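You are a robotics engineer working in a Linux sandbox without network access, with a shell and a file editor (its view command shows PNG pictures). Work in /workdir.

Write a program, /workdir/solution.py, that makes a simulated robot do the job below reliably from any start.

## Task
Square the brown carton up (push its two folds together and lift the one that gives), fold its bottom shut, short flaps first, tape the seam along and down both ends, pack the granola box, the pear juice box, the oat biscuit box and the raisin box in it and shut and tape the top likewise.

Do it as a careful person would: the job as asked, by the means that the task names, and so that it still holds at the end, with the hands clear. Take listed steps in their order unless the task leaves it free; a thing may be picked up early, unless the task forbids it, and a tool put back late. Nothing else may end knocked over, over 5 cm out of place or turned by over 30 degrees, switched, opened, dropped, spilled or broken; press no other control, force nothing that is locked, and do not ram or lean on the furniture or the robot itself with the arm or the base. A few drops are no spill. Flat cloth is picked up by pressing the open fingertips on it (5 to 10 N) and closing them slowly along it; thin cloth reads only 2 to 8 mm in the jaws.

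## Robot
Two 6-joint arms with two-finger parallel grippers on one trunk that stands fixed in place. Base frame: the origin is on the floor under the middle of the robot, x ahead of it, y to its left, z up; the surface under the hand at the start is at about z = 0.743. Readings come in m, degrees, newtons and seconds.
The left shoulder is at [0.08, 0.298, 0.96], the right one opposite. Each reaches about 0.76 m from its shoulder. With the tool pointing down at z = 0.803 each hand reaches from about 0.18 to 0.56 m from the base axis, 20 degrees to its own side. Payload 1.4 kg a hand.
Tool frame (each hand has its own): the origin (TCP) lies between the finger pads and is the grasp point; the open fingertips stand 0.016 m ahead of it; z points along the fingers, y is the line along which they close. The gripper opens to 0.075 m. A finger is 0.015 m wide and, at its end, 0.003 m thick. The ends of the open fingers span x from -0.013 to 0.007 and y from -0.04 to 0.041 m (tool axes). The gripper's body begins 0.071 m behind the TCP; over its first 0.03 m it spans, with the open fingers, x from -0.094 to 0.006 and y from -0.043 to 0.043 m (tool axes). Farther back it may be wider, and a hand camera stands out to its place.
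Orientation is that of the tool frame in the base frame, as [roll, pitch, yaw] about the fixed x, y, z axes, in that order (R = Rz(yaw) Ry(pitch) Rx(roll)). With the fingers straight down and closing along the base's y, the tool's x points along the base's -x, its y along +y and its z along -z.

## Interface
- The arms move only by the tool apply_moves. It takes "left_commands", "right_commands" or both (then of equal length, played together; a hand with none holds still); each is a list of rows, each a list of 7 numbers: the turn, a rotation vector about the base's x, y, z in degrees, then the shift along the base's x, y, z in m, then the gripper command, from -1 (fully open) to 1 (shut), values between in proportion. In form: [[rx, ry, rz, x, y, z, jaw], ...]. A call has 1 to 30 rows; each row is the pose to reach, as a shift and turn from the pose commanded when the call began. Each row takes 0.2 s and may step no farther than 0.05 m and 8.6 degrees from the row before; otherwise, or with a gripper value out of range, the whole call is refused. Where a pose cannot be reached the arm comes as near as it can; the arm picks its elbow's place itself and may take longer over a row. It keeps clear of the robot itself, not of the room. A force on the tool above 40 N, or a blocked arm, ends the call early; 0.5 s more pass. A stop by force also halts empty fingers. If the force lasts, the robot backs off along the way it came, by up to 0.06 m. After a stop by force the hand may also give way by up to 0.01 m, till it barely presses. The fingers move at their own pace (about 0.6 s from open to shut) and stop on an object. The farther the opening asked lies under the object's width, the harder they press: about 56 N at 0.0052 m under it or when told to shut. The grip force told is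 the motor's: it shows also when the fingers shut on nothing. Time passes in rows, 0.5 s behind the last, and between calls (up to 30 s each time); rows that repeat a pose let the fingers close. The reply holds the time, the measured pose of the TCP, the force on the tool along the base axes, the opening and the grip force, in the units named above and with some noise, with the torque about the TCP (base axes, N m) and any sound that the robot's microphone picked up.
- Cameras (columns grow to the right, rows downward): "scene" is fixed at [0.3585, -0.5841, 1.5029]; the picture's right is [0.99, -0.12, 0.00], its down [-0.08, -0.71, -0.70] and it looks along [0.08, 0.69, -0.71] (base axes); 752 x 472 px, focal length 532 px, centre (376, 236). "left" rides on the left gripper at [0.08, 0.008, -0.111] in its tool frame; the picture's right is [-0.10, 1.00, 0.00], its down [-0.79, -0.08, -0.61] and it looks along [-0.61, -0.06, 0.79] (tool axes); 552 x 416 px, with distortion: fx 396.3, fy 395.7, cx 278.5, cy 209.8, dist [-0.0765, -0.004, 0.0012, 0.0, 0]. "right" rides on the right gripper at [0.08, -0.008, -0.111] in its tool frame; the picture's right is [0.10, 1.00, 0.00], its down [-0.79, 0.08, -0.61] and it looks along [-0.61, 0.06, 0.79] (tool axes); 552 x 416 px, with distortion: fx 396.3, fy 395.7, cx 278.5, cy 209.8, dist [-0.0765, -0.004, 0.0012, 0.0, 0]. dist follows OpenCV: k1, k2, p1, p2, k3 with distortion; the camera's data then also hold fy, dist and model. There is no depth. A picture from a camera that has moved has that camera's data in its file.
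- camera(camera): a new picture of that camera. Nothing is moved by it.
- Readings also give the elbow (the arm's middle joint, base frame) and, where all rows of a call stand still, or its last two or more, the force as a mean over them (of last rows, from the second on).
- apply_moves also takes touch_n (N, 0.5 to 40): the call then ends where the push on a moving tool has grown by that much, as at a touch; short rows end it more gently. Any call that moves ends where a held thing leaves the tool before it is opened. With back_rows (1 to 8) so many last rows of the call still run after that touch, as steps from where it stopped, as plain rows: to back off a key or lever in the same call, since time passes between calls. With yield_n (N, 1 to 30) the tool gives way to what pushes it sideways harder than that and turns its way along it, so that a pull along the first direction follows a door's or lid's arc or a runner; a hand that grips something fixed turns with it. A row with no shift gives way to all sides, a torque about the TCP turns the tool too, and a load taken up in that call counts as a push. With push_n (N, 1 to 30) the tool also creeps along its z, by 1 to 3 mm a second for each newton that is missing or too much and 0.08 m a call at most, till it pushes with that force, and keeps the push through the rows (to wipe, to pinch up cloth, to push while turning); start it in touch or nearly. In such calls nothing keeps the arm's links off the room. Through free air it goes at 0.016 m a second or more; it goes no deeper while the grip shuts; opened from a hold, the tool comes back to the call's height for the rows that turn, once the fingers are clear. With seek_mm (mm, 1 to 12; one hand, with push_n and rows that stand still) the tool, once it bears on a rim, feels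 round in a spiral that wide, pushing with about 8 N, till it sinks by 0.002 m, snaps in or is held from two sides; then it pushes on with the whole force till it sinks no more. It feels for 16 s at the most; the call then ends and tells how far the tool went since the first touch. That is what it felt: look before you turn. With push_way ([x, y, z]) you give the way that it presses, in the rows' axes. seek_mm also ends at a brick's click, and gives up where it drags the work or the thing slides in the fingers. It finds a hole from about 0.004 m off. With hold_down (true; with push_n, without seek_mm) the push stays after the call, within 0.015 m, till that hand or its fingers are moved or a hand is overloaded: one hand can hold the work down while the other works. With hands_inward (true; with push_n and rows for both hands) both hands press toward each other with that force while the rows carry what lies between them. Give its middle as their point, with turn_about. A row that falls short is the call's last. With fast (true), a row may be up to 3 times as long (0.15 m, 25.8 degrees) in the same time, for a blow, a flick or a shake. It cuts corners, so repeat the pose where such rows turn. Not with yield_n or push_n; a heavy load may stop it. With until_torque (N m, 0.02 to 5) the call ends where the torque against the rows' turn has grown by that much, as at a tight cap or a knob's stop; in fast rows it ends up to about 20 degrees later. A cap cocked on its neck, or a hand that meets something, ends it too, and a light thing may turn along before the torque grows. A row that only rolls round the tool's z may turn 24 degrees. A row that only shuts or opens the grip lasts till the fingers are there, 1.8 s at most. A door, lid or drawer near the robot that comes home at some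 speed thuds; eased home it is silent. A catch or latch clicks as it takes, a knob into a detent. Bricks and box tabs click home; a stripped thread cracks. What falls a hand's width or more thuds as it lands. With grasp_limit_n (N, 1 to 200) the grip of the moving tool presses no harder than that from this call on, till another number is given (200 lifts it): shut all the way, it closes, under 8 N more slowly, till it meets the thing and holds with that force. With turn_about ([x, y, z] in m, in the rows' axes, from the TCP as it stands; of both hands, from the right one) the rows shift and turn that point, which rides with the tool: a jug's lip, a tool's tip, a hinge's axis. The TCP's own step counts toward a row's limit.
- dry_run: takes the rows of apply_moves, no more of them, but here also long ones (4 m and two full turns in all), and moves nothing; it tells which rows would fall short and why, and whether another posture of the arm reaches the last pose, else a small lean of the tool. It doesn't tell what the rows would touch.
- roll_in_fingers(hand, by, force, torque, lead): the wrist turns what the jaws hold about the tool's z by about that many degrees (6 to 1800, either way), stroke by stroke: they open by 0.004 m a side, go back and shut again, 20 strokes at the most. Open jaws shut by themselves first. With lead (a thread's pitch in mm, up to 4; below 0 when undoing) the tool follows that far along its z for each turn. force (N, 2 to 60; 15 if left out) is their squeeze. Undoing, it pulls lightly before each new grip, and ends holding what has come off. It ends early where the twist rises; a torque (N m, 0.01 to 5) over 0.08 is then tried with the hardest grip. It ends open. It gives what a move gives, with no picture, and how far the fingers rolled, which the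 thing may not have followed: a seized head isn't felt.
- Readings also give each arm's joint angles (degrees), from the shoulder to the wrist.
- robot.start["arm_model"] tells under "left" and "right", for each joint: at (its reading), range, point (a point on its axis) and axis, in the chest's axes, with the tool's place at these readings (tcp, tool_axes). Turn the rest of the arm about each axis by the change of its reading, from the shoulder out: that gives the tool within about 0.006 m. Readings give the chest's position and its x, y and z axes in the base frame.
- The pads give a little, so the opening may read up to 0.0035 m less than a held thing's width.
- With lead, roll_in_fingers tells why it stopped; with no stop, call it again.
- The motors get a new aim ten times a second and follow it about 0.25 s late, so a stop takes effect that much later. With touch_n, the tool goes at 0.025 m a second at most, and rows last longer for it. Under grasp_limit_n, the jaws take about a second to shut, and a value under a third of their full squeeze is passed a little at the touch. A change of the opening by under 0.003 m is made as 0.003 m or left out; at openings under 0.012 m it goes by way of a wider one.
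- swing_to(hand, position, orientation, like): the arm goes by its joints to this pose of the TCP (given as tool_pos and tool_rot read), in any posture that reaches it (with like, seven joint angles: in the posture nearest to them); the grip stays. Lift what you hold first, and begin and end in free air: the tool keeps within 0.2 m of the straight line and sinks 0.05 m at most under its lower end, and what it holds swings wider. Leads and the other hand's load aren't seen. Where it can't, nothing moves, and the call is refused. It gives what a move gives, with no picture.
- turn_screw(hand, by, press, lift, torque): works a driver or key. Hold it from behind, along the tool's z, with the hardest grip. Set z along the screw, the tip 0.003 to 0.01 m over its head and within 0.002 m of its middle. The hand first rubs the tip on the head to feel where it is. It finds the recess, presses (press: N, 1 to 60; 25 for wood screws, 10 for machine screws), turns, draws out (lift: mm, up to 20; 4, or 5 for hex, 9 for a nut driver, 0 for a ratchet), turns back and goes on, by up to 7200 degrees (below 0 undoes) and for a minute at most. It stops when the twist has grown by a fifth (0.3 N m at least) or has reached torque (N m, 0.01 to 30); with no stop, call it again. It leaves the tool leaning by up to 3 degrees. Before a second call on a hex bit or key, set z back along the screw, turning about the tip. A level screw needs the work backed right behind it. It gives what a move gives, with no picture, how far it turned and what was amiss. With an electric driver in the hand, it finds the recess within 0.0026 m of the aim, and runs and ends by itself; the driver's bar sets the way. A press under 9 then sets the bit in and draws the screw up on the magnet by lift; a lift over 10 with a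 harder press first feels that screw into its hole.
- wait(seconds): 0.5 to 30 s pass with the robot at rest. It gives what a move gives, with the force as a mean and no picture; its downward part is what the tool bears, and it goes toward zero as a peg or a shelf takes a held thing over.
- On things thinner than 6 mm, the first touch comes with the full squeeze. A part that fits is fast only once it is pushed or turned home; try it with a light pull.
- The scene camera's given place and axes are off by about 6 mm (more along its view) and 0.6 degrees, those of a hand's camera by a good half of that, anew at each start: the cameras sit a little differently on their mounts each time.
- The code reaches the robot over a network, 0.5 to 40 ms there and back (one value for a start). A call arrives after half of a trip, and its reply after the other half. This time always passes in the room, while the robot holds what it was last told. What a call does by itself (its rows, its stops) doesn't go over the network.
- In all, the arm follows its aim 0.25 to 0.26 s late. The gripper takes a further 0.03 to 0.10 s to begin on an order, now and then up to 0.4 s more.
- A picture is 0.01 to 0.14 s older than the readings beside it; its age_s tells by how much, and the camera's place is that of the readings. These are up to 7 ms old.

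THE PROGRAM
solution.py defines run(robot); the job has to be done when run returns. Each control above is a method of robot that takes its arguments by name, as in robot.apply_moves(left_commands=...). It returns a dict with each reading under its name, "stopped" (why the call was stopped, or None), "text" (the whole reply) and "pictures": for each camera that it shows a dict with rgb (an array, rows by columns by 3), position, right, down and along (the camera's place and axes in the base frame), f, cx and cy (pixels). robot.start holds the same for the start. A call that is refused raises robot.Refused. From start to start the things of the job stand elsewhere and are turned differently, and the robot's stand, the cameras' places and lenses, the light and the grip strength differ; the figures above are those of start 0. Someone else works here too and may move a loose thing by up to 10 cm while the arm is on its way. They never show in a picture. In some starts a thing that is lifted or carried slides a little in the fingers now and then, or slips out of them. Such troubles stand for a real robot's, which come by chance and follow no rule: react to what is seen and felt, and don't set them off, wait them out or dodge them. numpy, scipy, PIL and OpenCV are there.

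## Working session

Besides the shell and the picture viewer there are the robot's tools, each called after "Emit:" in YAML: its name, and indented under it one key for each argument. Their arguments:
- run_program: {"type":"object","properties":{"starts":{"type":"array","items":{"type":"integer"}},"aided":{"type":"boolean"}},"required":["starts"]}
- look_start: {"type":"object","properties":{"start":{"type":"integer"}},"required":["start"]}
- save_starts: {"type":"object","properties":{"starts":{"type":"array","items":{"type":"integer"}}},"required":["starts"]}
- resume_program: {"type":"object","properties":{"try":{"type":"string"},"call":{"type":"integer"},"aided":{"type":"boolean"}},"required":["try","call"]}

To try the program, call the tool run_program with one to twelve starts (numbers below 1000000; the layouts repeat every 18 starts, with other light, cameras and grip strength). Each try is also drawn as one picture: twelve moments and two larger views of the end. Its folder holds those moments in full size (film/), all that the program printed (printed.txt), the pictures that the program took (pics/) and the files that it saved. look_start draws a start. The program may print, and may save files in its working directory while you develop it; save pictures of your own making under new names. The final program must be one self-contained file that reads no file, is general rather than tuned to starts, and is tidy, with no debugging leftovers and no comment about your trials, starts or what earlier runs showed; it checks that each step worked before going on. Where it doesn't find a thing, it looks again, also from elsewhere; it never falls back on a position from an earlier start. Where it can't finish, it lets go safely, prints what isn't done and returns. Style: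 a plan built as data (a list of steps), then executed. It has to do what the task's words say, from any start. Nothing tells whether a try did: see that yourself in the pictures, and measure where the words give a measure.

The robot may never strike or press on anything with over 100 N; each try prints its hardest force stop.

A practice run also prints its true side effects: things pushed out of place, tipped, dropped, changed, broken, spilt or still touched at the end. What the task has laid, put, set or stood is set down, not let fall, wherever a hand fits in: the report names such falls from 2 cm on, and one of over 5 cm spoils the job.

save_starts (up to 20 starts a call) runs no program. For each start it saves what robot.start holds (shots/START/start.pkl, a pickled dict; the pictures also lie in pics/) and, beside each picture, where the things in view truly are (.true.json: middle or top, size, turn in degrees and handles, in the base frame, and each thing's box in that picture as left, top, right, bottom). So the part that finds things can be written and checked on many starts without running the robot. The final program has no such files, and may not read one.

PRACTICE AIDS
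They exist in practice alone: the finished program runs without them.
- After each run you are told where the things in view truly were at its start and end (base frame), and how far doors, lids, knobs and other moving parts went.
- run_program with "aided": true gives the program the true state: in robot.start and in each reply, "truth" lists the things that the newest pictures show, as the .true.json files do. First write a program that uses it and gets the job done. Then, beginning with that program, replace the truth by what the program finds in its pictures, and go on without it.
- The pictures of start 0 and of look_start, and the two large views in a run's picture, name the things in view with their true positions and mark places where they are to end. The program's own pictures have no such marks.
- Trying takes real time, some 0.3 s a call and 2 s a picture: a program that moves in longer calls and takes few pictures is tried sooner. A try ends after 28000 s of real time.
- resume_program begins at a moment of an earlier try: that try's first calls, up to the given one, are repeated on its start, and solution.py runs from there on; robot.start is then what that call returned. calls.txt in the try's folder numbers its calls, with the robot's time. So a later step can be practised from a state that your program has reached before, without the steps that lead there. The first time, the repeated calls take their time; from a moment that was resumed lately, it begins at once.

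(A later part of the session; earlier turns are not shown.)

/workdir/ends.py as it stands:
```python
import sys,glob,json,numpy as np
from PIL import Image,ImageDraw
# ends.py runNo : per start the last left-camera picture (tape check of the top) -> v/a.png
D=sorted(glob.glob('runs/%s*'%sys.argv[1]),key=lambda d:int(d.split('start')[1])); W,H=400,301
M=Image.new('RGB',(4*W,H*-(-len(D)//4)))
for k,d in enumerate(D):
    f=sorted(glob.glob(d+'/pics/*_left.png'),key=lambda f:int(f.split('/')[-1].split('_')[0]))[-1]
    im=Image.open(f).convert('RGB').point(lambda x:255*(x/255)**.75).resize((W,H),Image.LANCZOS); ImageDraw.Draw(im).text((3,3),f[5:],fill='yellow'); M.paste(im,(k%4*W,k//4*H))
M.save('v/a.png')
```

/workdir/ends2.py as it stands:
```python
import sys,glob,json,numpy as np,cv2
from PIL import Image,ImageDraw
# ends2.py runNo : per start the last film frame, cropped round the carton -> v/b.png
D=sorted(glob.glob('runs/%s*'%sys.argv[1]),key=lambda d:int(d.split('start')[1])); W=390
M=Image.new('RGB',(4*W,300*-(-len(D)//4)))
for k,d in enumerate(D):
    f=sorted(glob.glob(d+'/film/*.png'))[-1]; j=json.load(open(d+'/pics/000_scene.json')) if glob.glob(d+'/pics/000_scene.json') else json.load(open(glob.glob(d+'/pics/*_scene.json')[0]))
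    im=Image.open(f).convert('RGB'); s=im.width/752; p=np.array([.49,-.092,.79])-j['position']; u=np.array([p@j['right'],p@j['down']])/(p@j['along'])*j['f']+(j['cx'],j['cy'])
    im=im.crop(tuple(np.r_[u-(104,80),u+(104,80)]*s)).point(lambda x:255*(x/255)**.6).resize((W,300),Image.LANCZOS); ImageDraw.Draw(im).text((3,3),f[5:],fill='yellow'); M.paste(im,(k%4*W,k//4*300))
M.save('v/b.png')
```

Emit:
run_program:
  starts: [286,287,288,289,290,291,292,293,294,295,296,297]

```text
start 286: the program ran to its end; ended at 1311 s after 679 calls; force stops 0; side effects: none; picture: runs/178_start286/film.png
truly, at the start (base frame, m): brown carton middle [0.357, -0.147, 0.747], turned -106.0 degrees; granola box middle [0.4, 0.081, 0.763], turned -29.0 degrees; brown carton inside top [0.314, -0.135, 0.833], turned -106.0 degrees; pear juice box middle [0.451, 0.242, 0.763], turned 18.0 degrees; oat biscuit box middle [0.621, 0.16, 0.76], turned -11.0 degrees; raisin box middle [0.551, -0.007, 0.757], turned 112.0 degrees; brown carton left bottom flap middle [0.28, -0.089, 0.754], turned to 0.0 degrees (shut 90.0, open 0.0); brown carton left wall middle [0.367, -0.114, 0.754], turned to 2.0 degrees (shut 90.0, open 0.0); brown carton front bottom flap middle [0.267, -0.122, 0.747], turned to 0.0 degrees (shut 90.0, open 0.0); brown carton left top flap middle [0.453, -0.138, 0.754], turned to 0.0 degrees (shut 90.0, open 0.0); brown carton front top flap middle [0.447, -0.173, 0.747], turned to 0.0 degrees (shut 90.0, open 0.0); brown carton back bottom flap middle [0.221, -0.286, 0.756], turned to 0.0 degrees (shut 90.0, open 0.0); brown carton back wall middle [0.311, -0.311, 0.756], turned to 178.0 degrees (shut 90.0, open 0.0); brown carton back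 top flap middle [0.402, -0.336, 0.756], turned to 0.0 degrees (shut 90.0, open 0.0)
truly, at the end (base frame, m): brown carton middle [0.488, -0.081, 0.797], turned -40.0 degrees; brown carton back wall middle [0.377, -0.215, 0.797], turned to 90.3 degrees (shut 90.0, open 0.0); brown carton back top flap middle [0.405, -0.182, 0.848], turned to 90.2 degrees (shut 90.0, open 0.0); red tape gun middle [0.411, -0.67, 0.774], turned 22.0 degrees
truly, parts that move: brown carton left bottom flap turns from 90 (shut) to 0 (open) degrees: 0 at the start, 0 to 106.3 on the way, 89.7 at the end; brown carton left wall turns from 90 (shut) to 0 (open) degrees: 2 at the start, 2 to 135 on the way, 89.7 at the end; brown carton front bottom flap turns from 90 (shut) to 0 (open) degrees: 0 at the start, 0 to 90.3 on the way, 90 at the end; brown carton left top flap turns from 90 (shut) to 0 (open) degrees: 0 at the start, -1.6 to 106.4 on the way, 89.9 at the end; brown carton front top flap turns from 90 (shut) to 0 (open) degrees: 0 at the start, -7.8 to 90.3 on the way, 89.9 at the end; brown carton back bottom flap turns from 90 (shut) to 0 (open) degrees: 0 at the start, -8.1 to 90.3 on the way, 90 at the end; brown carton back wall turns from 90 (shut) to 0 (open) degrees: 178 at the start, 45 to 178 on the way, 90.3 at the end; brown carton back top flap turns from 90 (shut) to 0 (open) degrees: 0 at the start, -1 to 90.3 on the way, 90.2 at the end
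tape the top: the arms have stopped: stopped in row 1 (right hand): the held thing left the tool; the commanded pose is now the measured one

start 287: the program ran to its end; ended at 1387 s after 709 calls; force stops 0; side effects: none; picture: runs/178_start287/film.png
truly, at the start (base frame, m): brown carton middle [0.381, -0.224, 0.747], turned -114.0 degrees; granola box middle [0.347, 0.036, 0.763], turned -151.0 degrees; brown carton inside top [0.34, -0.206, 0.834], turned -114.0 degrees; pear juice box middle [0.59, 0.128, 0.763], turned 142.0 degrees; oat biscuit box middle [0.556, -0.1, 0.76], turned -27.0 degrees; raisin box middle [0.64, -0.013, 0.757], turned -157.0 degrees; brown carton front bottom flap middle [0.295, -0.186, 0.747], turned to 0.0 degrees (shut 90.0, open 0.0); brown carton back bottom flap middle [0.226, -0.341, 0.757], turned to 0.0 degrees (shut 90.0, open 0.0); brown carton left bottom flap middle [0.313, -0.155, 0.754], turned to 0.0 degrees (shut 90.0, open 0.0); brown carton back wall middle [0.312, -0.379, 0.757], turned to 178.0 degrees (shut 90.0, open 0.0); brown carton left wall middle [0.395, -0.192, 0.754], turned to 2.0 degrees (shut 90.0, open 0.0); brown carton front top flap middle [0.466, -0.262, 0.747], turned to 0.0 degrees (shut 90.0, open 0.0); brown carton left top flap middle [0.477, -0.228, 0.754], turned to 0.0 degrees (shut 90.0, open 0.0); brown carton back top flap middle [0.398, -0.417, 0.757], turned to 0.0 degrees (shut 90.0, open 0.0); leaflet middle [0.605, -0.444, 0.878], turned -128.0 degrees; red tape gun middle [0.108, -0.58, 0.774], turned -55.0 degrees
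truly, at the end (base frame, m): brown carton middle [0.489, -0.017, 0.797], turned -47.0 degrees; red tape gun middle [0.116, -0.577, 0.774], turned -60.0 degrees; brown carton back wall middle [0.362, -0.136, 0.797], turned to 90.3 degrees (shut 90.0, open 0.0)
truly, parts that move: brown carton front bottom flap turns from 90 (shut) to 0 (open) degrees: 0 at the start, -0.4 to 90.3 on the way, 90 at the end; brown carton back bottom flap turns from 90 (shut) to 0 (open) degrees: 0 at the start, -8.9 to 90.3 on the way, 90.1 at the end; brown carton left bottom flap turns from 90 (shut) to 0 (open) degrees: 0 at the start, 0 to 107.2 on the way, 89.8 at the end; brown carton back wall turns from 90 (shut) to 0 (open) degrees: 178 at the start, 45 to 178 on the way, 90.3 at the end; brown carton left wall turns from 90 (shut) to 0 (open) degrees: 2 at the start, 2 to 135 on the way, 89.7 at the end; brown carton front top flap turns from 90 (shut) to 0 (open) degrees: 0 at the start, -8.4 to 90.3 on the way, 90.3 at the end; brown carton left top flap turns from 90 (shut) to 0 (open) degrees: 0 at the start, -3.4 to 106.6 on the way, 90 at the end; brown carton back top flap turns from 90 (shut) to 0 (open) degrees: 0 at the start, -0.7 to 90.3 on the way, 90.2 at the end
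pack a box: the arms have stopped: stopped in row 6 (left hand): the held thing left the tool; the commanded pose is now the measured one

start 288: the program ran to its end; ended at 1228 s after 632 calls; force stops 0; side effects: none; picture: runs/178_start288/film.png
truly, at the start (base frame, m): brown carton middle [0.381, 0.049, 0.737], turned -70.0 degrees; granola box middle [0.296, 0.315, 0.753], turned -62.0 degrees; brown carton inside top [0.339, 0.034, 0.824], turned -70.0 degrees; pear juice box middle [0.433, 0.293, 0.753], turned -133.0 degrees; oat biscuit box middle [0.577, 0.228, 0.75], turned -107.0 degrees; raisin box middle [0.52, 0.382, 0.747], turned -83.0 degrees; brown carton left bottom flap middle [0.284, 0.051, 0.744], turned to 0.0 degrees (shut 90.0, open 0.0); brown carton front bottom flap middle [0.293, 0.017, 0.737], turned to 0.0 degrees (shut 90.0, open 0.0); brown carton left wall middle [0.369, 0.082, 0.744], turned to 2.0 degrees (shut 90.0, open 0.0); brown carton back bottom flap middle [0.351, -0.143, 0.747], turned to 0.0 degrees (shut 90.0, open 0.0); brown carton back wall middle [0.439, -0.11, 0.747], turned to 178.0 degrees (shut 90.0, open 0.0); brown carton right bottom flap middle [0.367, -0.174, 0.74], turned to -0.0 degrees (shut 90.0, open 0.0); brown carton left top flap middle [0.453, 0.113, 0.744], turned to 0.0 degrees (shut 90.0, open 0.0); brown carton front top flap middle [0.469, 0.081, 0.737], turned to 0.0 degrees (shut 90.0, open 0.0); brown carton right wall middle [0.451, -0.144, 0.74], turned to 2.0 degrees (shut 90.0, open 0.0); brown carton back top flap middle [0.527, -0.078, 0.747], turned to 0.0 degrees (shut 90.0, open 0.0)
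truly, at the end (base frame, m): brown carton middle [0.485, -0.088, 0.787], turned -43.0 degrees; brown carton back wall middle [0.367, -0.215, 0.787], turned to 90.1 degrees (shut 90.0, open 0.0); brown carton back top flap middle [0.396, -0.184, 0.838], turned to 90.2 degrees (shut 90.0, open 0.0)
truly, parts that move: brown carton left bottom flap turns from 90 (shut) to 0 (open) degrees: 0 at the start, 0 to 107.2 on the way, 89.7 at the end; brown carton front bottom flap turns from 90 (shut) to 0 (open) degrees: 0 at the start, -0.9 to 90.3 on the way, 90 at the end; brown carton left wall turns from 90 (shut) to 0 (open) degrees: 2 at the start, 2 to 135 on the way, 89.9 at the end; brown carton back bottom flap turns from 90 (shut) to 0 (open) degrees: 0 at the start, -8.5 to 90.3 on the way, 90 at the end; brown carton back wall turns from 90 (shut) to 0 (open) degrees: 178 at the start, 45 to 178 on the way, 90.1 at the end; brown carton right bottom flap turns from 90 (shut) to 0 (open) degrees: -0 at the start, -0 to 107.4 on the way, 89.7 at the end; brown carton left top flap turns from 90 (shut) to 0 (open) degrees: 0 at the start, 0 to 106 on the way, 90 at the end; brown carton front top flap turns from 90 (shut) to 0 (open) degrees: 0 at the start, -7.7 to 90.3 on the way, 90.3 at the end

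start 289: the program ran to its end; ended at 1262 s after 656 calls; force stops 0; side effects: none; picture: runs/178_start289/film.png
truly, at the start (base frame, m): brown carton middle [0.386, -0.292, 0.742], turned -124.0 degrees; granola box middle [0.249, -0.106, 0.758], turned 20.0 degrees; brown carton inside top [0.349, -0.267, 0.828], turned -124.0 degrees; pear juice box middle [0.316, 0.097, 0.758], turned 77.0 degrees; oat biscuit box middle [0.469, -0.095, 0.755], turned 1.0 degrees; raisin box middle [0.493, 0.137, 0.752], turned 176.0 degrees; brown carton back bottom flap middle [0.213, -0.381, 0.751], turned to 0.0 degrees (shut 90.0, open 0.0); brown carton front bottom flap middle [0.308, -0.24, 0.742], turned to 0.0 degrees (shut 90.0, open 0.0); brown carton left bottom flap middle [0.331, -0.213, 0.749], turned to 0.0 degrees (shut 90.0, open 0.0); brown carton right bottom flap middle [0.197, -0.413, 0.745], turned to -0.0 degrees (shut 90.0, open 0.0); brown carton back wall middle [0.291, -0.433, 0.751], turned to 178.0 degrees (shut 90.0, open 0.0); brown carton left wall middle [0.406, -0.263, 0.749], turned to 2.0 degrees (shut 90.0, open 0.0); brown carton right wall middle [0.272, -0.463, 0.745], turned to 2.0 degrees (shut 90.0, open 0.0); brown carton back top flap middle [0.369, -0.486, 0.751], turned to 0.0 degrees (shut 90.0, open 0.0); brown carton front top flap middle [0.464, -0.345, 0.742], turned to 0.0 degrees (shut 90.0, open 0.0); brown carton left top flap middle [0.48, -0.313, 0.749], turned to 0.0 degrees (shut 90.0, open 0.0)
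truly, at the end (base frame, m): brown carton middle [0.489, -0.09, 0.792], turned -53.0 degrees; red tape gun middle [0.29, -0.68, 0.769], turned 2.0 degrees; brown carton back wall middle [0.35, -0.194, 0.792], turned to 90.2 degrees (shut 90.0, open 0.0); brown carton back top flap middle [0.385, -0.168, 0.843], turned to 90.2 degrees (shut 90.0, open 0.0)
truly, parts that move: brown carton back bottom flap turns from 90 (shut) to 0 (open) degrees: 0 at the start, -8.5 to 90.3 on the way, 90 at the end; brown carton front bottom flap turns from 90 (shut) to 0 (open) degrees: 0 at the start, -0.9 to 90.3 on the way, 90 at the end; brown carton left bottom flap turns from 90 (shut) to 0 (open) degrees: 0 at the start, -1.2 to 107.6 on the way, 89.7 at the end; brown carton right bottom flap turns from 90 (shut) to 0 (open) degrees: -0 at the start, -0 to 107.6 on the way, 89.7 at the end; brown carton back wall turns from 90 (shut) to 0 (open) degrees: 178 at the start, 45 to 178 on the way, 90.2 at the end; brown carton left wall turns from 90 (shut) to 0 (open) degrees: 2 at the start, 2 to 135 on the way, 89.8 at the end; brown carton right wall turns from 90 (shut) to 0 (open) degrees: 2 at the start, 2 to 135 on the way, 89.8 at the end; brown carton back top flap turns from 90 (shut) to 0 (open) degrees: 0 at the start, -0.3 to 90.3 on the way, 90.2 at the end

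start 290: the program ran to its end; ended at 1259 s after 687 calls; force stops 0; side effects: none; picture: runs/178_start290/film.png
truly, at the start (base frame, m): brown carton middle [0.521, -0.154, 0.749], turned -104.0 degrees; granola box middle [0.525, 0.086, 0.766], turned 45.0 degrees; brown carton inside top [0.478, -0.144, 0.836], turned -104.0 degrees; pear juice box middle [0.515, 0.224, 0.766], turned -29.0 degrees; oat biscuit box middle [0.678, 0.029, 0.763], turned 21.0 degrees; raisin box middle [0.666, 0.144, 0.76], turned 98.0 degrees; brown carton front bottom flap middle [0.43, -0.132, 0.749], turned to 0.0 degrees (shut 90.0, open 0.0); brown carton left bottom flap middle [0.442, -0.099, 0.756], turned to 0.0 degrees (shut 90.0, open 0.0); brown carton back bottom flap middle [0.39, -0.297, 0.759], turned to 0.0 degrees (shut 90.0, open 0.0); brown carton left wall middle [0.53, -0.12, 0.756], turned to 2.0 degrees (shut 90.0, open 0.0); brown carton right bottom flap middle [0.385, -0.332, 0.752], turned to -0.0 degrees (shut 90.0, open 0.0); brown carton back wall middle [0.481, -0.32, 0.759], turned to 178.0 degrees (shut 90.0, open 0.0); brown carton right wall middle [0.473, -0.354, 0.752], turned to 2.0 degrees (shut 90.0, open 0.0); brown carton left top flap middle [0.617, -0.142, 0.756], turned to 0.0 degrees (shut 90.0, open 0.0); brown carton front top flap middle [0.612, -0.177, 0.749], turned to 0.0 degrees (shut 90.0, open 0.0); brown carton back top flap middle [0.572, -0.342, 0.759], turned to 0.0 degrees (shut 90.0, open 0.0)
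truly, at the end (base frame, m): brown carton middle [0.48, -0.095, 0.8], turned -44.0 degrees; brown carton back wall middle [0.359, -0.219, 0.8], turned to 90.3 degrees (shut 90.0, open 0.0); brown carton back top flap middle [0.389, -0.189, 0.85], turned to 90.2 degrees (shut 90.0, open 0.0); brown carton right top flap middle [0.476, -0.212, 0.847], turned to 90.0 degrees (shut 90.0, open 0.0)
truly, parts that move: brown carton front bottom flap turns from 90 (shut) to 0 (open) degrees: 0 at the start, -0.4 to 90.3 on the way, 90 at the end; brown carton left bottom flap turns from 90 (shut) to 0 (open) degrees: 0 at the start, -0.4 to 106.9 on the way, 89.7 at the end; brown carton back bottom flap turns from 90 (shut) to 0 (open) degrees: 0 at the start, -7.8 to 90.3 on the way, 90 at the end; brown carton left wall turns from 90 (shut) to 0 (open) degrees: 2 at the start, 2 to 135 on the way, 89.7 at the end; brown carton right bottom flap turns from 90 (shut) to 0 (open) degrees: -0 at the start, -0 to 106.7 on the way, 89.7 at the end; brown carton back wall turns from 90 (shut) to 0 (open) degrees: 178 at the start, 45 to 178 on the way, 90.3 at the end; brown carton right wall turns from 90 (shut) to 0 (open) degrees: 2 at the start, 2 to 135 on the way, 89.7 at the end; brown carton left top flap turns from 90 (shut) to 0 (open) degrees: 0 at the start, -0.2 to 106.7 on the way, 90 at the end

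start 291: the program ran to its end; ended at 2401 s after 1394 calls; force stops 0; side effects: none; picture: runs/178_start291/film.png
truly, at the start (base frame, m): brown carton middle [0.467, -0.284, 0.743], turned -100.0 degrees; granola box middle [0.412, -0.008, 0.759], turned 172.0 degrees; brown carton inside top [0.423, -0.276, 0.83], turned -100.0 degrees; pear juice box middle [0.474, 0.119, 0.759], turned -103.0 degrees; oat biscuit box middle [0.646, -0.093, 0.756], turned 170.0 degrees; raisin box middle [0.539, -0.097, 0.753], turned -91.0 degrees; brown carton front bottom flap middle [0.374, -0.268, 0.743], turned to 0.0 degrees (shut 90.0, open 0.0); brown carton back bottom flap middle [0.345, -0.435, 0.753], turned to 0.0 degrees (shut 90.0, open 0.0); brown carton left bottom flap middle [0.384, -0.234, 0.75], turned to 0.0 degrees (shut 90.0, open 0.0); brown carton right bottom flap middle [0.343, -0.471, 0.746], turned to -0.0 degrees (shut 90.0, open 0.0); brown carton back wall middle [0.438, -0.451, 0.753], turned to 178.0 degrees (shut 90.0, open 0.0); brown carton left wall middle [0.473, -0.249, 0.75], turned to 2.0 degrees (shut 90.0, open 0.0); brown carton right wall middle [0.431, -0.486, 0.746], turned to 2.0 degrees (shut 90.0, open 0.0); brown carton front top flap middle [0.559, -0.3, 0.743], turned to 0.0 degrees (shut 90.0, open 0.0); brown carton left top flap middle [0.561, -0.265, 0.75], turned to 0.0 degrees (shut 90.0, open 0.0); brown carton back top flap middle [0.53, -0.468, 0.753], turned to 0.0 degrees (shut 90.0, open 0.0)
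truly, at the end (base frame, m): brown carton middle [0.479, -0.096, 0.794], turned -41.0 degrees; brown carton back wall middle [0.365, -0.227, 0.794], turned to 90.2 degrees (shut 90.0, open 0.0); brown carton back top flap middle [0.393, -0.194, 0.844], turned to 90.2 degrees (shut 90.0, open 0.0)
truly, parts that move: brown carton front bottom flap turns from 90 (shut) to 0 (open) degrees: 0 at the start, 0 to 90.3 on the way, 90 at the end; brown carton back bottom flap turns from 90 (shut) to 0 (open) degrees: 0 at the start, -9.3 to 90.3 on the way, 90 at the end; brown carton left bottom flap turns from 90 (shut) to 0 (open) degrees: 0 at the start, 0 to 106.6 on the way, 89.7 at the end; brown carton right bottom flap turns from 90 (shut) to 0 (open) degrees: -0 at the start, -0 to 107 on the way, 89.7 at the end; brown carton back wall turns from 90 (shut) to 0 (open) degrees: 178 at the start, 45 to 178 on the way, 90.2 at the end; brown carton left wall turns from 90 (shut) to 0 (open) degrees: 2 at the start, 2 to 135 on the way, 89.8 at the end; brown carton right wall turns from 90 (shut) to 0 (open) degrees: 2 at the start, 2 to 135 on the way, 89.8 at the end; brown carton front top flap turns from 90 (shut) to 0 (open) degrees: 0 at the start, -7.6 to 90.3 on the way, 89.9 at the end
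tape the bottom: the arms have stopped: stopped in row 30 (right hand): the held thing left the tool; the commanded pose is now the measured one
tape the bottom: the tape gun has been moved
tape the bottom: the tape gun is not found
tape the bottom: the tape gun is not found
tape the bottom: the tape gun has been moved
tape the bottom: the tape gun is not found
tape the bottom: the tape gun is not found
tape the bottom: the tape gun still lies upside down

start 292: the program ran to its end; ended at 1355 s after 725 calls; force stops 1, the hardest at 40 N; side effects: none; picture: runs/178_start292/film.png
truly, at the start (base frame, m): brown carton middle [0.505, -0.282, 0.733], turned -80.0 degrees; granola box middle [0.441, -0.017, 0.749], turned -67.0 degrees; brown carton inside top [0.462, -0.29, 0.819], turned -80.0 degrees; pear juice box middle [0.522, 0.103, 0.749], turned -131.0 degrees; oat biscuit box middle [0.594, -0.067, 0.746], turned 130.0 degrees; raisin box middle [0.649, 0.049, 0.743], turned -95.0 degrees; brown carton front bottom flap middle [0.413, -0.299, 0.733], turned to 0.0 degrees (shut 90.0, open 0.0); brown carton left bottom flap middle [0.411, -0.264, 0.74], turned to 0.0 degrees (shut 90.0, open 0.0); brown carton back bottom flap middle [0.443, -0.466, 0.743], turned to 0.0 degrees (shut 90.0, open 0.0); brown carton left wall middle [0.499, -0.248, 0.74], turned to 2.0 degrees (shut 90.0, open 0.0); brown carton back wall middle [0.536, -0.449, 0.743], turned to 178.0 degrees (shut 90.0, open 0.0); brown carton left top flap middle [0.588, -0.232, 0.74], turned to 0.0 degrees (shut 90.0, open 0.0); brown carton front top flap middle [0.598, -0.265, 0.733], turned to 0.0 degrees (shut 90.0, open 0.0); brown carton back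 top flap middle [0.628, -0.433, 0.743], turned to 0.0 degrees (shut 90.0, open 0.0); red tape gun middle [0.481, -0.707, 0.76], turned -22.0 degrees
truly, at the end (base frame, m): brown carton middle [0.483, -0.094, 0.783], turned -44.0 degrees; brown carton back wall middle [0.363, -0.22, 0.783], turned to 90.2 degrees (shut 90.0, open 0.0); brown carton back top flap middle [0.393, -0.189, 0.834], turned to 90.2 degrees (shut 90.0, open 0.0)
truly, parts that move: brown carton front bottom flap turns from 90 (shut) to 0 (open) degrees: 0 at the start, -2.3 to 90.3 on the way, 90 at the end; brown carton left bottom flap turns from 90 (shut) to 0 (open) degrees: 0 at the start, -0.4 to 106.4 on the way, 89.7 at the end; brown carton back bottom flap turns from 90 (shut) to 0 (open) degrees: 0 at the start, -9 to 90.3 on the way, 90 at the end; brown carton left wall turns from 90 (shut) to 0 (open) degrees: 2 at the start, 2 to 135 on the way, 89.8 at the end; brown carton back wall turns from 90 (shut) to 0 (open) degrees: 178 at the start, 45 to 178 on the way, 90.2 at the end; brown carton left top flap turns from 90 (shut) to 0 (open) degrees: 0 at the start, 0 to 106.1 on the way, 90 at the end; brown carton front top flap turns from 90 (shut) to 0 (open) degrees: 0 at the start, -9 to 90.3 on the way, 90.2 at the end; brown carton back top flap turns from 90 (shut) to 0 (open) degrees: 0 at the start, -0.8 to 90.3 on the way, 90.2 at the end
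square the carton up: the arms have stopped: stopped in row 11 (left hand): the force on the tool passed its limit at 40 N (the readings are from after the stop); the commanded pose is now the measured one

start 293: the program ran to its end; ended at 1506 s after 816 calls; force stops 0; side effects: none; picture: runs/178_start293/film.png
truly, at the start (base frame, m): brown carton middle [0.464, -0.256, 0.732], turned -101.0 degrees; granola box middle [0.457, -0.068, 0.749], turned -99.0 degrees; brown carton inside top [0.42, -0.248, 0.819], turned -101.0 degrees; pear juice box middle [0.517, 0.076, 0.749], turned 100.0 degrees; oat biscuit box middle [0.692, -0.052, 0.746], turned -109.0 degrees; raisin box middle [0.614, 0.085, 0.743], turned 103.0 degrees; brown carton left bottom flap middle [0.382, -0.205, 0.739], turned to 0.0 degrees (shut 90.0, open 0.0); brown carton front bottom flap middle [0.372, -0.239, 0.732], turned to 0.0 degrees (shut 90.0, open 0.0); brown carton left wall middle [0.47, -0.222, 0.739], turned to 2.0 degrees (shut 90.0, open 0.0); brown carton back bottom flap middle [0.34, -0.406, 0.742], turned to 0.0 degrees (shut 90.0, open 0.0); brown carton back wall middle [0.433, -0.423, 0.742], turned to 178.0 degrees (shut 90.0, open 0.0); brown carton left top flap middle [0.559, -0.238, 0.739], turned to 0.0 degrees (shut 90.0, open 0.0); brown carton front top flap middle [0.556, -0.274, 0.732], turned to 0.0 degrees (shut 90.0, open 0.0); brown carton back top flap middle [0.525, -0.44, 0.742], turned to 0.0 degrees (shut 90.0, open 0.0)
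truly, at the end (base frame, m): brown carton middle [0.523, -0.095, 0.783], turned -47.0 degrees; brown carton back wall middle [0.396, -0.214, 0.783], turned to 90.2 degrees (shut 90.0, open 0.0); brown carton back top flap middle [0.428, -0.184, 0.834], turned to 90.2 degrees (shut 90.0, open 0.0)
truly, parts that move: brown carton left bottom flap turns from 90 (shut) to 0 (open) degrees: 0 at the start, -1.6 to 107.6 on the way, 89.7 at the end; brown carton front bottom flap turns from 90 (shut) to 0 (open) degrees: 0 at the start, -2.1 to 90.3 on the way, 90 at the end; brown carton left wall turns from 90 (shut) to 0 (open) degrees: 2 at the start, 2 to 135 on the way, 89.8 at the end; brown carton back bottom flap turns from 90 (shut) to 0 (open) degrees: 0 at the start, -7.9 to 90.3 on the way, 90 at the end; brown carton back wall turns from 90 (shut) to 0 (open) degrees: 178 at the start, 45 to 178 on the way, 90.2 at the end; brown carton left top flap turns from 90 (shut) to 0 (open) degrees: 0 at the start, -2.7 to 107.3 on the way, 90 at the end; brown carton front top flap turns from 90 (shut) to 0 (open) degrees: 0 at the start, -8 to 90.3 on the way, 90.2 at the end; brown carton back top flap turns from 90 (shut) to 0 (open) degrees: 0 at the start, -1 to 90.3 on the way, 90.2 at the end
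square the carton up: the granola box has been moved
tape the bottom: the arms have stopped: stopped in row 6 (right hand): the held thing left the tool; the commanded pose is now the measured one

start 294: the program ran to its end; ended at 559 s after 154 calls; force stops 0; side effects: none; picture: runs/178_start294/film.png
truly, at the start (base frame, m): brown carton middle [0.645, -0.032, 0.746], turned 7.0 degrees; granola box middle [0.425, 0.04, 0.762], turned -101.0 degrees; brown carton inside top [0.65, -0.076, 0.833], turned 7.0 degrees; pear juice box middle [0.454, -0.084, 0.762], turned -104.0 degrees; oat biscuit box middle [0.237, 0.053, 0.759], turned 67.0 degrees; raisin box middle [0.362, -0.103, 0.756], turned 103.0 degrees; brown carton left bottom flap middle [0.621, -0.125, 0.753], turned to 0.0 degrees (shut 90.0, open 0.0); brown carton left top flap middle [0.599, 0.053, 0.753], turned to 0.0 degrees (shut 90.0, open 0.0); brown carton left wall middle [0.61, -0.036, 0.753], turned to 2.0 degrees (shut 90.0, open 0.0); brown carton front bottom flap middle [0.656, -0.125, 0.746], turned to 0.0 degrees (shut 90.0, open 0.0); brown carton front top flap middle [0.633, 0.061, 0.746], turned to 0.0 degrees (shut 90.0, open 0.0)
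truly, at the end (base frame, m): brown carton middle [0.645, -0.032, 0.746], turned 7.0 degrees; granola box middle [0.271, 0.329, 0.762], turned -171.0 degrees; brown carton inside top [0.65, -0.076, 0.833], turned 7.0 degrees; pear juice box middle [0.454, -0.084, 0.762], turned -104.0 degrees; oat biscuit box middle [0.402, 0.351, 0.759], turned -172.0 degrees; raisin box middle [0.275, -0.176, 0.756], turned 99.0 degrees; leaflet middle [0.398, 0.589, 0.877], turned -174.0 degrees
truly, parts that move: brown carton left bottom flap turns from 90 (shut) to 0 (open) degrees: 0 at the start, 0 to 0 on the way, 0 at the end; brown carton left top flap turns from 90 (shut) to 0 (open) degrees: 0 at the start, 0 to 0 on the way, 0 at the end; brown carton left wall turns from 90 (shut) to 0 (open) degrees: 2 at the start, 2 to 2 on the way, 2 at the end; brown carton front bottom flap turns from 90 (shut) to 0 (open) degrees: 0 at the start, 0 to 0 on the way, 0 at the end; brown carton front top flap turns from 90 (shut) to 0 (open) degrees: 0 at the start, 0 to 0 on the way, 0 at the end; brown carton back top flap turns from 90 (shut) to 0 (open) degrees: 0 at the start, 0 to 0 on the way, 0 at the end; brown carton back wall turns from 90 (shut) to 0 (open) degrees: 178 at the start, 178 to 178 on the way, 178 at the end; brown carton right top flap turns from 90 (shut) to 0 (open) degrees: -0 at the start, -0 to -0 on the way, -0 at the end
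square the carton up: there is no place on the table for this work
square the carton up: there is no place on the table for this work
square the carton up: there is no place on the table for this work
square the carton up: there is no place on the table for this work
square the carton up: there is no place on the table for this work
square the carton up: there is no place on the table for this work
square the carton up: there is no place on the table for this work
square the carton up: there is no place on the table for this work
square the carton up: there is no place on the table for this work
square the carton up: there is no place on the table for this work
Not done: square the carton up; draw the tape gun within reach; stand the carton up, bottom uppermost; fold the short bottom flaps; fold the long bottom flaps; tape the bottom; turn the carton over; pack a box; pack a box; pack a box; pack a box; fold the short top flaps; fold the long top flaps; tape the top; put the tape gun back

start 295: the program ran to its end; ended at 1614 s after 868 calls; force stops 0; side effects: none; picture: runs/178_start295/film.png
truly, at the start (base frame, m): brown carton middle [0.422, 0.107, 0.733], turned -27.0 degrees; granola box middle [0.271, 0.372, 0.75], turned -155.0 degrees; brown carton inside top [0.402, 0.067, 0.82], turned -27.0 degrees; pear juice box middle [0.173, 0.437, 0.75], turned 97.0 degrees; oat biscuit box middle [0.397, 0.466, 0.747], turned 75.0 degrees; raisin box middle [0.477, 0.576, 0.744], turned -147.0 degrees; brown carton left bottom flap middle [0.35, 0.043, 0.74], turned to 0.0 degrees (shut 90.0, open 0.0); brown carton front bottom flap middle [0.38, 0.023, 0.733], turned to 0.0 degrees (shut 90.0, open 0.0); brown carton left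 wall middle [0.391, 0.123, 0.74], turned to 2.0 degrees (shut 90.0, open 0.0); brown carton left top flap middle [0.431, 0.203, 0.74], turned to 0.0 degrees (shut 90.0, open 0.0); brown carton front top flap middle [0.464, 0.191, 0.733], turned to 0.0 degrees (shut 90.0, open 0.0); brown carton back bottom flap middle [0.532, -0.053, 0.743], turned to 0.0 degrees (shut 90.0, open 0.0); brown carton back wall middle [0.574, 0.031, 0.743], turned to 178.0 degrees (shut 90.0, open 0.0); brown carton right bottom flap middle [0.565, -0.065, 0.736], turned to -0.0 degrees (shut 90.0, open 0.0); brown carton back top flap middle [0.616, 0.115, 0.743], turned to 0.0 degrees (shut 90.0, open 0.0)
truly, at the end (base frame, m): brown carton middle [0.449, 0.085, 0.784], turned -26.0 degrees
truly, parts that move: brown carton left bottom flap turns from 90 (shut) to 0 (open) degrees: 0 at the start, -0.6 to 106.9 on the way, 89.7 at the end; brown carton front bottom flap turns from 90 (shut) to 0 (open) degrees: 0 at the start, -0.9 to 90.3 on the way, 90 at the end; brown carton left wall turns from 90 (shut) to 0 (open) degrees: 2 at the start, 2 to 135 on the way, 89 at the end; brown carton left top flap turns from 90 (shut) to 0 (open) degrees: 0 at the start, -0.8 to 106.2 on the way, 89.9 at the end; brown carton front top flap turns from 90 (shut) to 0 (open) degrees: 0 at the start, -6.6 to 90.3 on the way, 90 at the end; brown carton back bottom flap turns from 90 (shut) to 0 (open) degrees: 0 at the start, -9 to 90.3 on the way, 90 at the end; brown carton back wall turns from 90 (shut) to 0 (open) degrees: 178 at the start, 45 to 178 on the way, 91 at the end; brown carton right bottom flap turns from 90 (shut) to 0 (open) degrees: -0 at the start, -0.2 to 107.1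 on the way, 89.7 at the end
put the tape gun back: the arms have stopped: stopped in row 6 (right hand): the held thing left the tool; the commanded pose is now the measured one
put the tape gun back: the arms have stopped: stopped in row 6 (right hand): the held thing left the tool; the commanded pose is now the measured one

start 296: the program ran to its end; ended at 1298 s after 667 calls; force stops 0; side effects: none; picture: runs/178_start296/film.png
truly, at the start (base frame, m): brown carton middle [0.52, -0.119, 0.747], turned -95.0 degrees; granola box middle [0.469, 0.092, 0.763], turned -4.0 degrees; brown carton inside top [0.475, -0.114, 0.834], turned -95.0 degrees; pear juice box middle [0.456, 0.198, 0.763], turned 29.0 degrees; oat biscuit box middle [0.599, 0.143, 0.76], turned -136.0 degrees; raisin box middle [0.708, 0.174, 0.757], turned 159.0 degrees; brown carton left bottom flap middle [0.433, -0.075, 0.754], turned to 0.0 degrees (shut 90.0, open 0.0); brown carton front bottom flap middle [0.426, -0.11, 0.747], turned to 0.0 degrees (shut 90.0, open 0.0); brown carton back bottom flap middle [0.41, -0.279, 0.757], turned to 0.0 degrees (shut 90.0, open 0.0); brown carton left wall middle [0.523, -0.084, 0.754], turned to 2.0 degrees (shut 90.0, open 0.0); brown carton right bottom flap middle [0.411, -0.314, 0.75], turned to -0.0 degrees (shut 90.0, open 0.0); brown carton back wall middle [0.504, -0.288, 0.757], turned to 178.0 degrees (shut 90.0, open 0.0); brown carton right wall middle [0.501, -0.323, 0.75], turned to 2.0 degrees (shut 90.0, open 0.0); brown carton left top flap middle [0.613, -0.092, 0.754], turned to 0.0 degrees (shut 90.0, open 0.0); brown carton front top flap middle [0.613, -0.127, 0.747], turned to 0.0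 degrees (shut 90.0, open 0.0); brown carton back top flap middle [0.597, -0.296, 0.757], turned to 0.0 degrees (shut 90.0, open 0.0)
truly, at the end (base frame, m): brown carton middle [0.483, -0.091, 0.798], turned -42.0 degrees; brown carton back wall middle [0.367, -0.22, 0.798], turned to 90.3 degrees (shut 90.0, open 0.0); brown carton back top flap middle [0.396, -0.188, 0.848], turned to 90.2 degrees (shut 90.0, open 0.0); brown carton right top flap middle [0.483, -0.209, 0.845], turned to 89.9 degrees (shut 90.0, open 0.0)
truly, parts that move: brown carton left bottom flap turns from 90 (shut) to 0 (open) degrees: 0 at the start, -0.8 to 106.2 on the way, 89.7 at the end; brown carton front bottom flap turns from 90 (shut) to 0 (open) degrees: 0 at the start, -1.2 to 90.3 on the way, 90 at the end; brown carton back bottom flap turns from 90 (shut) to 0 (open) degrees: 0 at the start, -8.3 to 90.3 on the way, 90 at the end; brown carton left wall turns from 90 (shut) to 0 (open) degrees: 2 at the start, 2 to 135 on the way, 89.7 at the end; brown carton right bottom flap turns from 90 (shut) to 0 (open) degrees: -0 at the start, -0 to 106.5 on the way, 89.7 at the end; brown carton back wall turns from 90 (shut) to 0 (open) degrees: 178 at the start, 45 to 178 on the way, 90.3 at the end; brown carton right wall turns from 90 (shut) to 0 (open) degrees: 2 at the start, 2 to 135 on the way, 89.7 at the end; brown carton left top flap turns from 90 (shut) to 0 (open) degrees: 0 at the start, 0 to 106.5 on the way, 89.9 at the end

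start 297: the program ran to its end; ended at 1415 s after 721 calls; force stops 0; side effects: none; picture: runs/178_start297/film.png
truly, at the start (base frame, m): brown carton middle [0.365, -0.075, 0.746], turned 9.0 degrees; granola box middle [0.4, 0.212, 0.762], turned 151.0 degrees; brown carton inside top [0.371, -0.119, 0.833], turned 9.0 degrees; pear juice box middle [0.235, 0.341, 0.762], turned -132.0 degrees; oat biscuit box middle [0.328, 0.377, 0.759], turned 97.0 degrees; raisin box middle [0.472, 0.366, 0.756], turned -48.0 degrees; brown carton left wall middle [0.33, -0.08, 0.753], turned to 2.0 degrees (shut 90.0, open 0.0); brown carton left top flap middle [0.316, 0.009, 0.753], turned to 0.0 degrees (shut 90.0, open 0.0); brown carton front top flap middle [0.351, 0.018, 0.746], turned to 0.0 degrees (shut 90.0, open 0.0); brown carton left bottom flap middle [0.343, -0.169, 0.753], turned to 0.0 degrees (shut 90.0, open 0.0); brown carton front bottom flap middle [0.379, -0.167, 0.746], turned to 0.0 degrees (shut 90.0, open 0.0); brown carton back wall middle [0.533, -0.049, 0.756], turned to 178.0 degrees (shut 90.0, open 0.0); brown carton back top flap middle [0.519, 0.044, 0.756], turned to 0.0 degrees (shut 90.0, open 0.0); brown carton back bottom flap middle [0.547, -0.142, 0.756], turned to 0.0 degrees (shut 90.0, open 0.0); brown carton right top flap middle [0.554, 0.045, 0.749], turned to -0.0 degrees (shut 90.0, open 0.0)
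truly, at the end (base frame, m): brown carton middle [0.495, -0.086, 0.797], turned -44.0 degrees; brown carton back wall middle [0.375, -0.212, 0.797], turned to 90.2 degrees (shut 90.0, open 0.0); brown carton back top flap middle [0.405, -0.18, 0.847], turned to 90.2 degrees (shut 90.0, open 0.0)
truly, parts that move: brown carton left wall turns from 90 (shut) to 0 (open) degrees: 2 at the start, 2 to 135 on the way, 89.8 at the end; brown carton left top flap turns from 90 (shut) to 0 (open) degrees: 0 at the start, 0 to 107.2 on the way, 89.9 at the end; brown carton front top flap turns from 90 (shut) to 0 (open) degrees: 0 at the start, -6.4 to 90.3 on the way, 89.8 at the end; brown carton left bottom flap turns from 90 (shut) to 0 (open) degrees: 0 at the start, -0.6 to 108.7 on the way, 89.7 at the end; brown carton front bottom flap turns from 90 (shut) to 0 (open) degrees: 0 at the start, -3.5 to 90.3 on the way, 89.9 at the end; brown carton back wall turns from 90 (shut) to 0 (open) degrees: 178 at the start, 45 to 178 on the way, 90.2 at the end; brown carton back top flap turns from 90 (shut) to 0 (open) degrees: 0 at the start, -1 to 90.3 on the way, 90.2 at the end; brown carton back bottom flap turns from 90 (shut) to 0 (open) degrees: 0 at the start, -8.1 to 90.3 on the way, 89.6 at the end
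square the carton up: the arms have stopped: stopped in row 2 (left hand): the arm was blocked (hand on something outside); the commanded pose is now the measured one
turn the carton over: the oat biscuit box does not sit in the jaws
turn the carton over: the oat biscuit box has been moved
pack a box: the oat biscuit box has been moved
```

```bash
cd /workdir; python3 ends.py 178; python3 ends2.py 178
```

```text
(no output)
```

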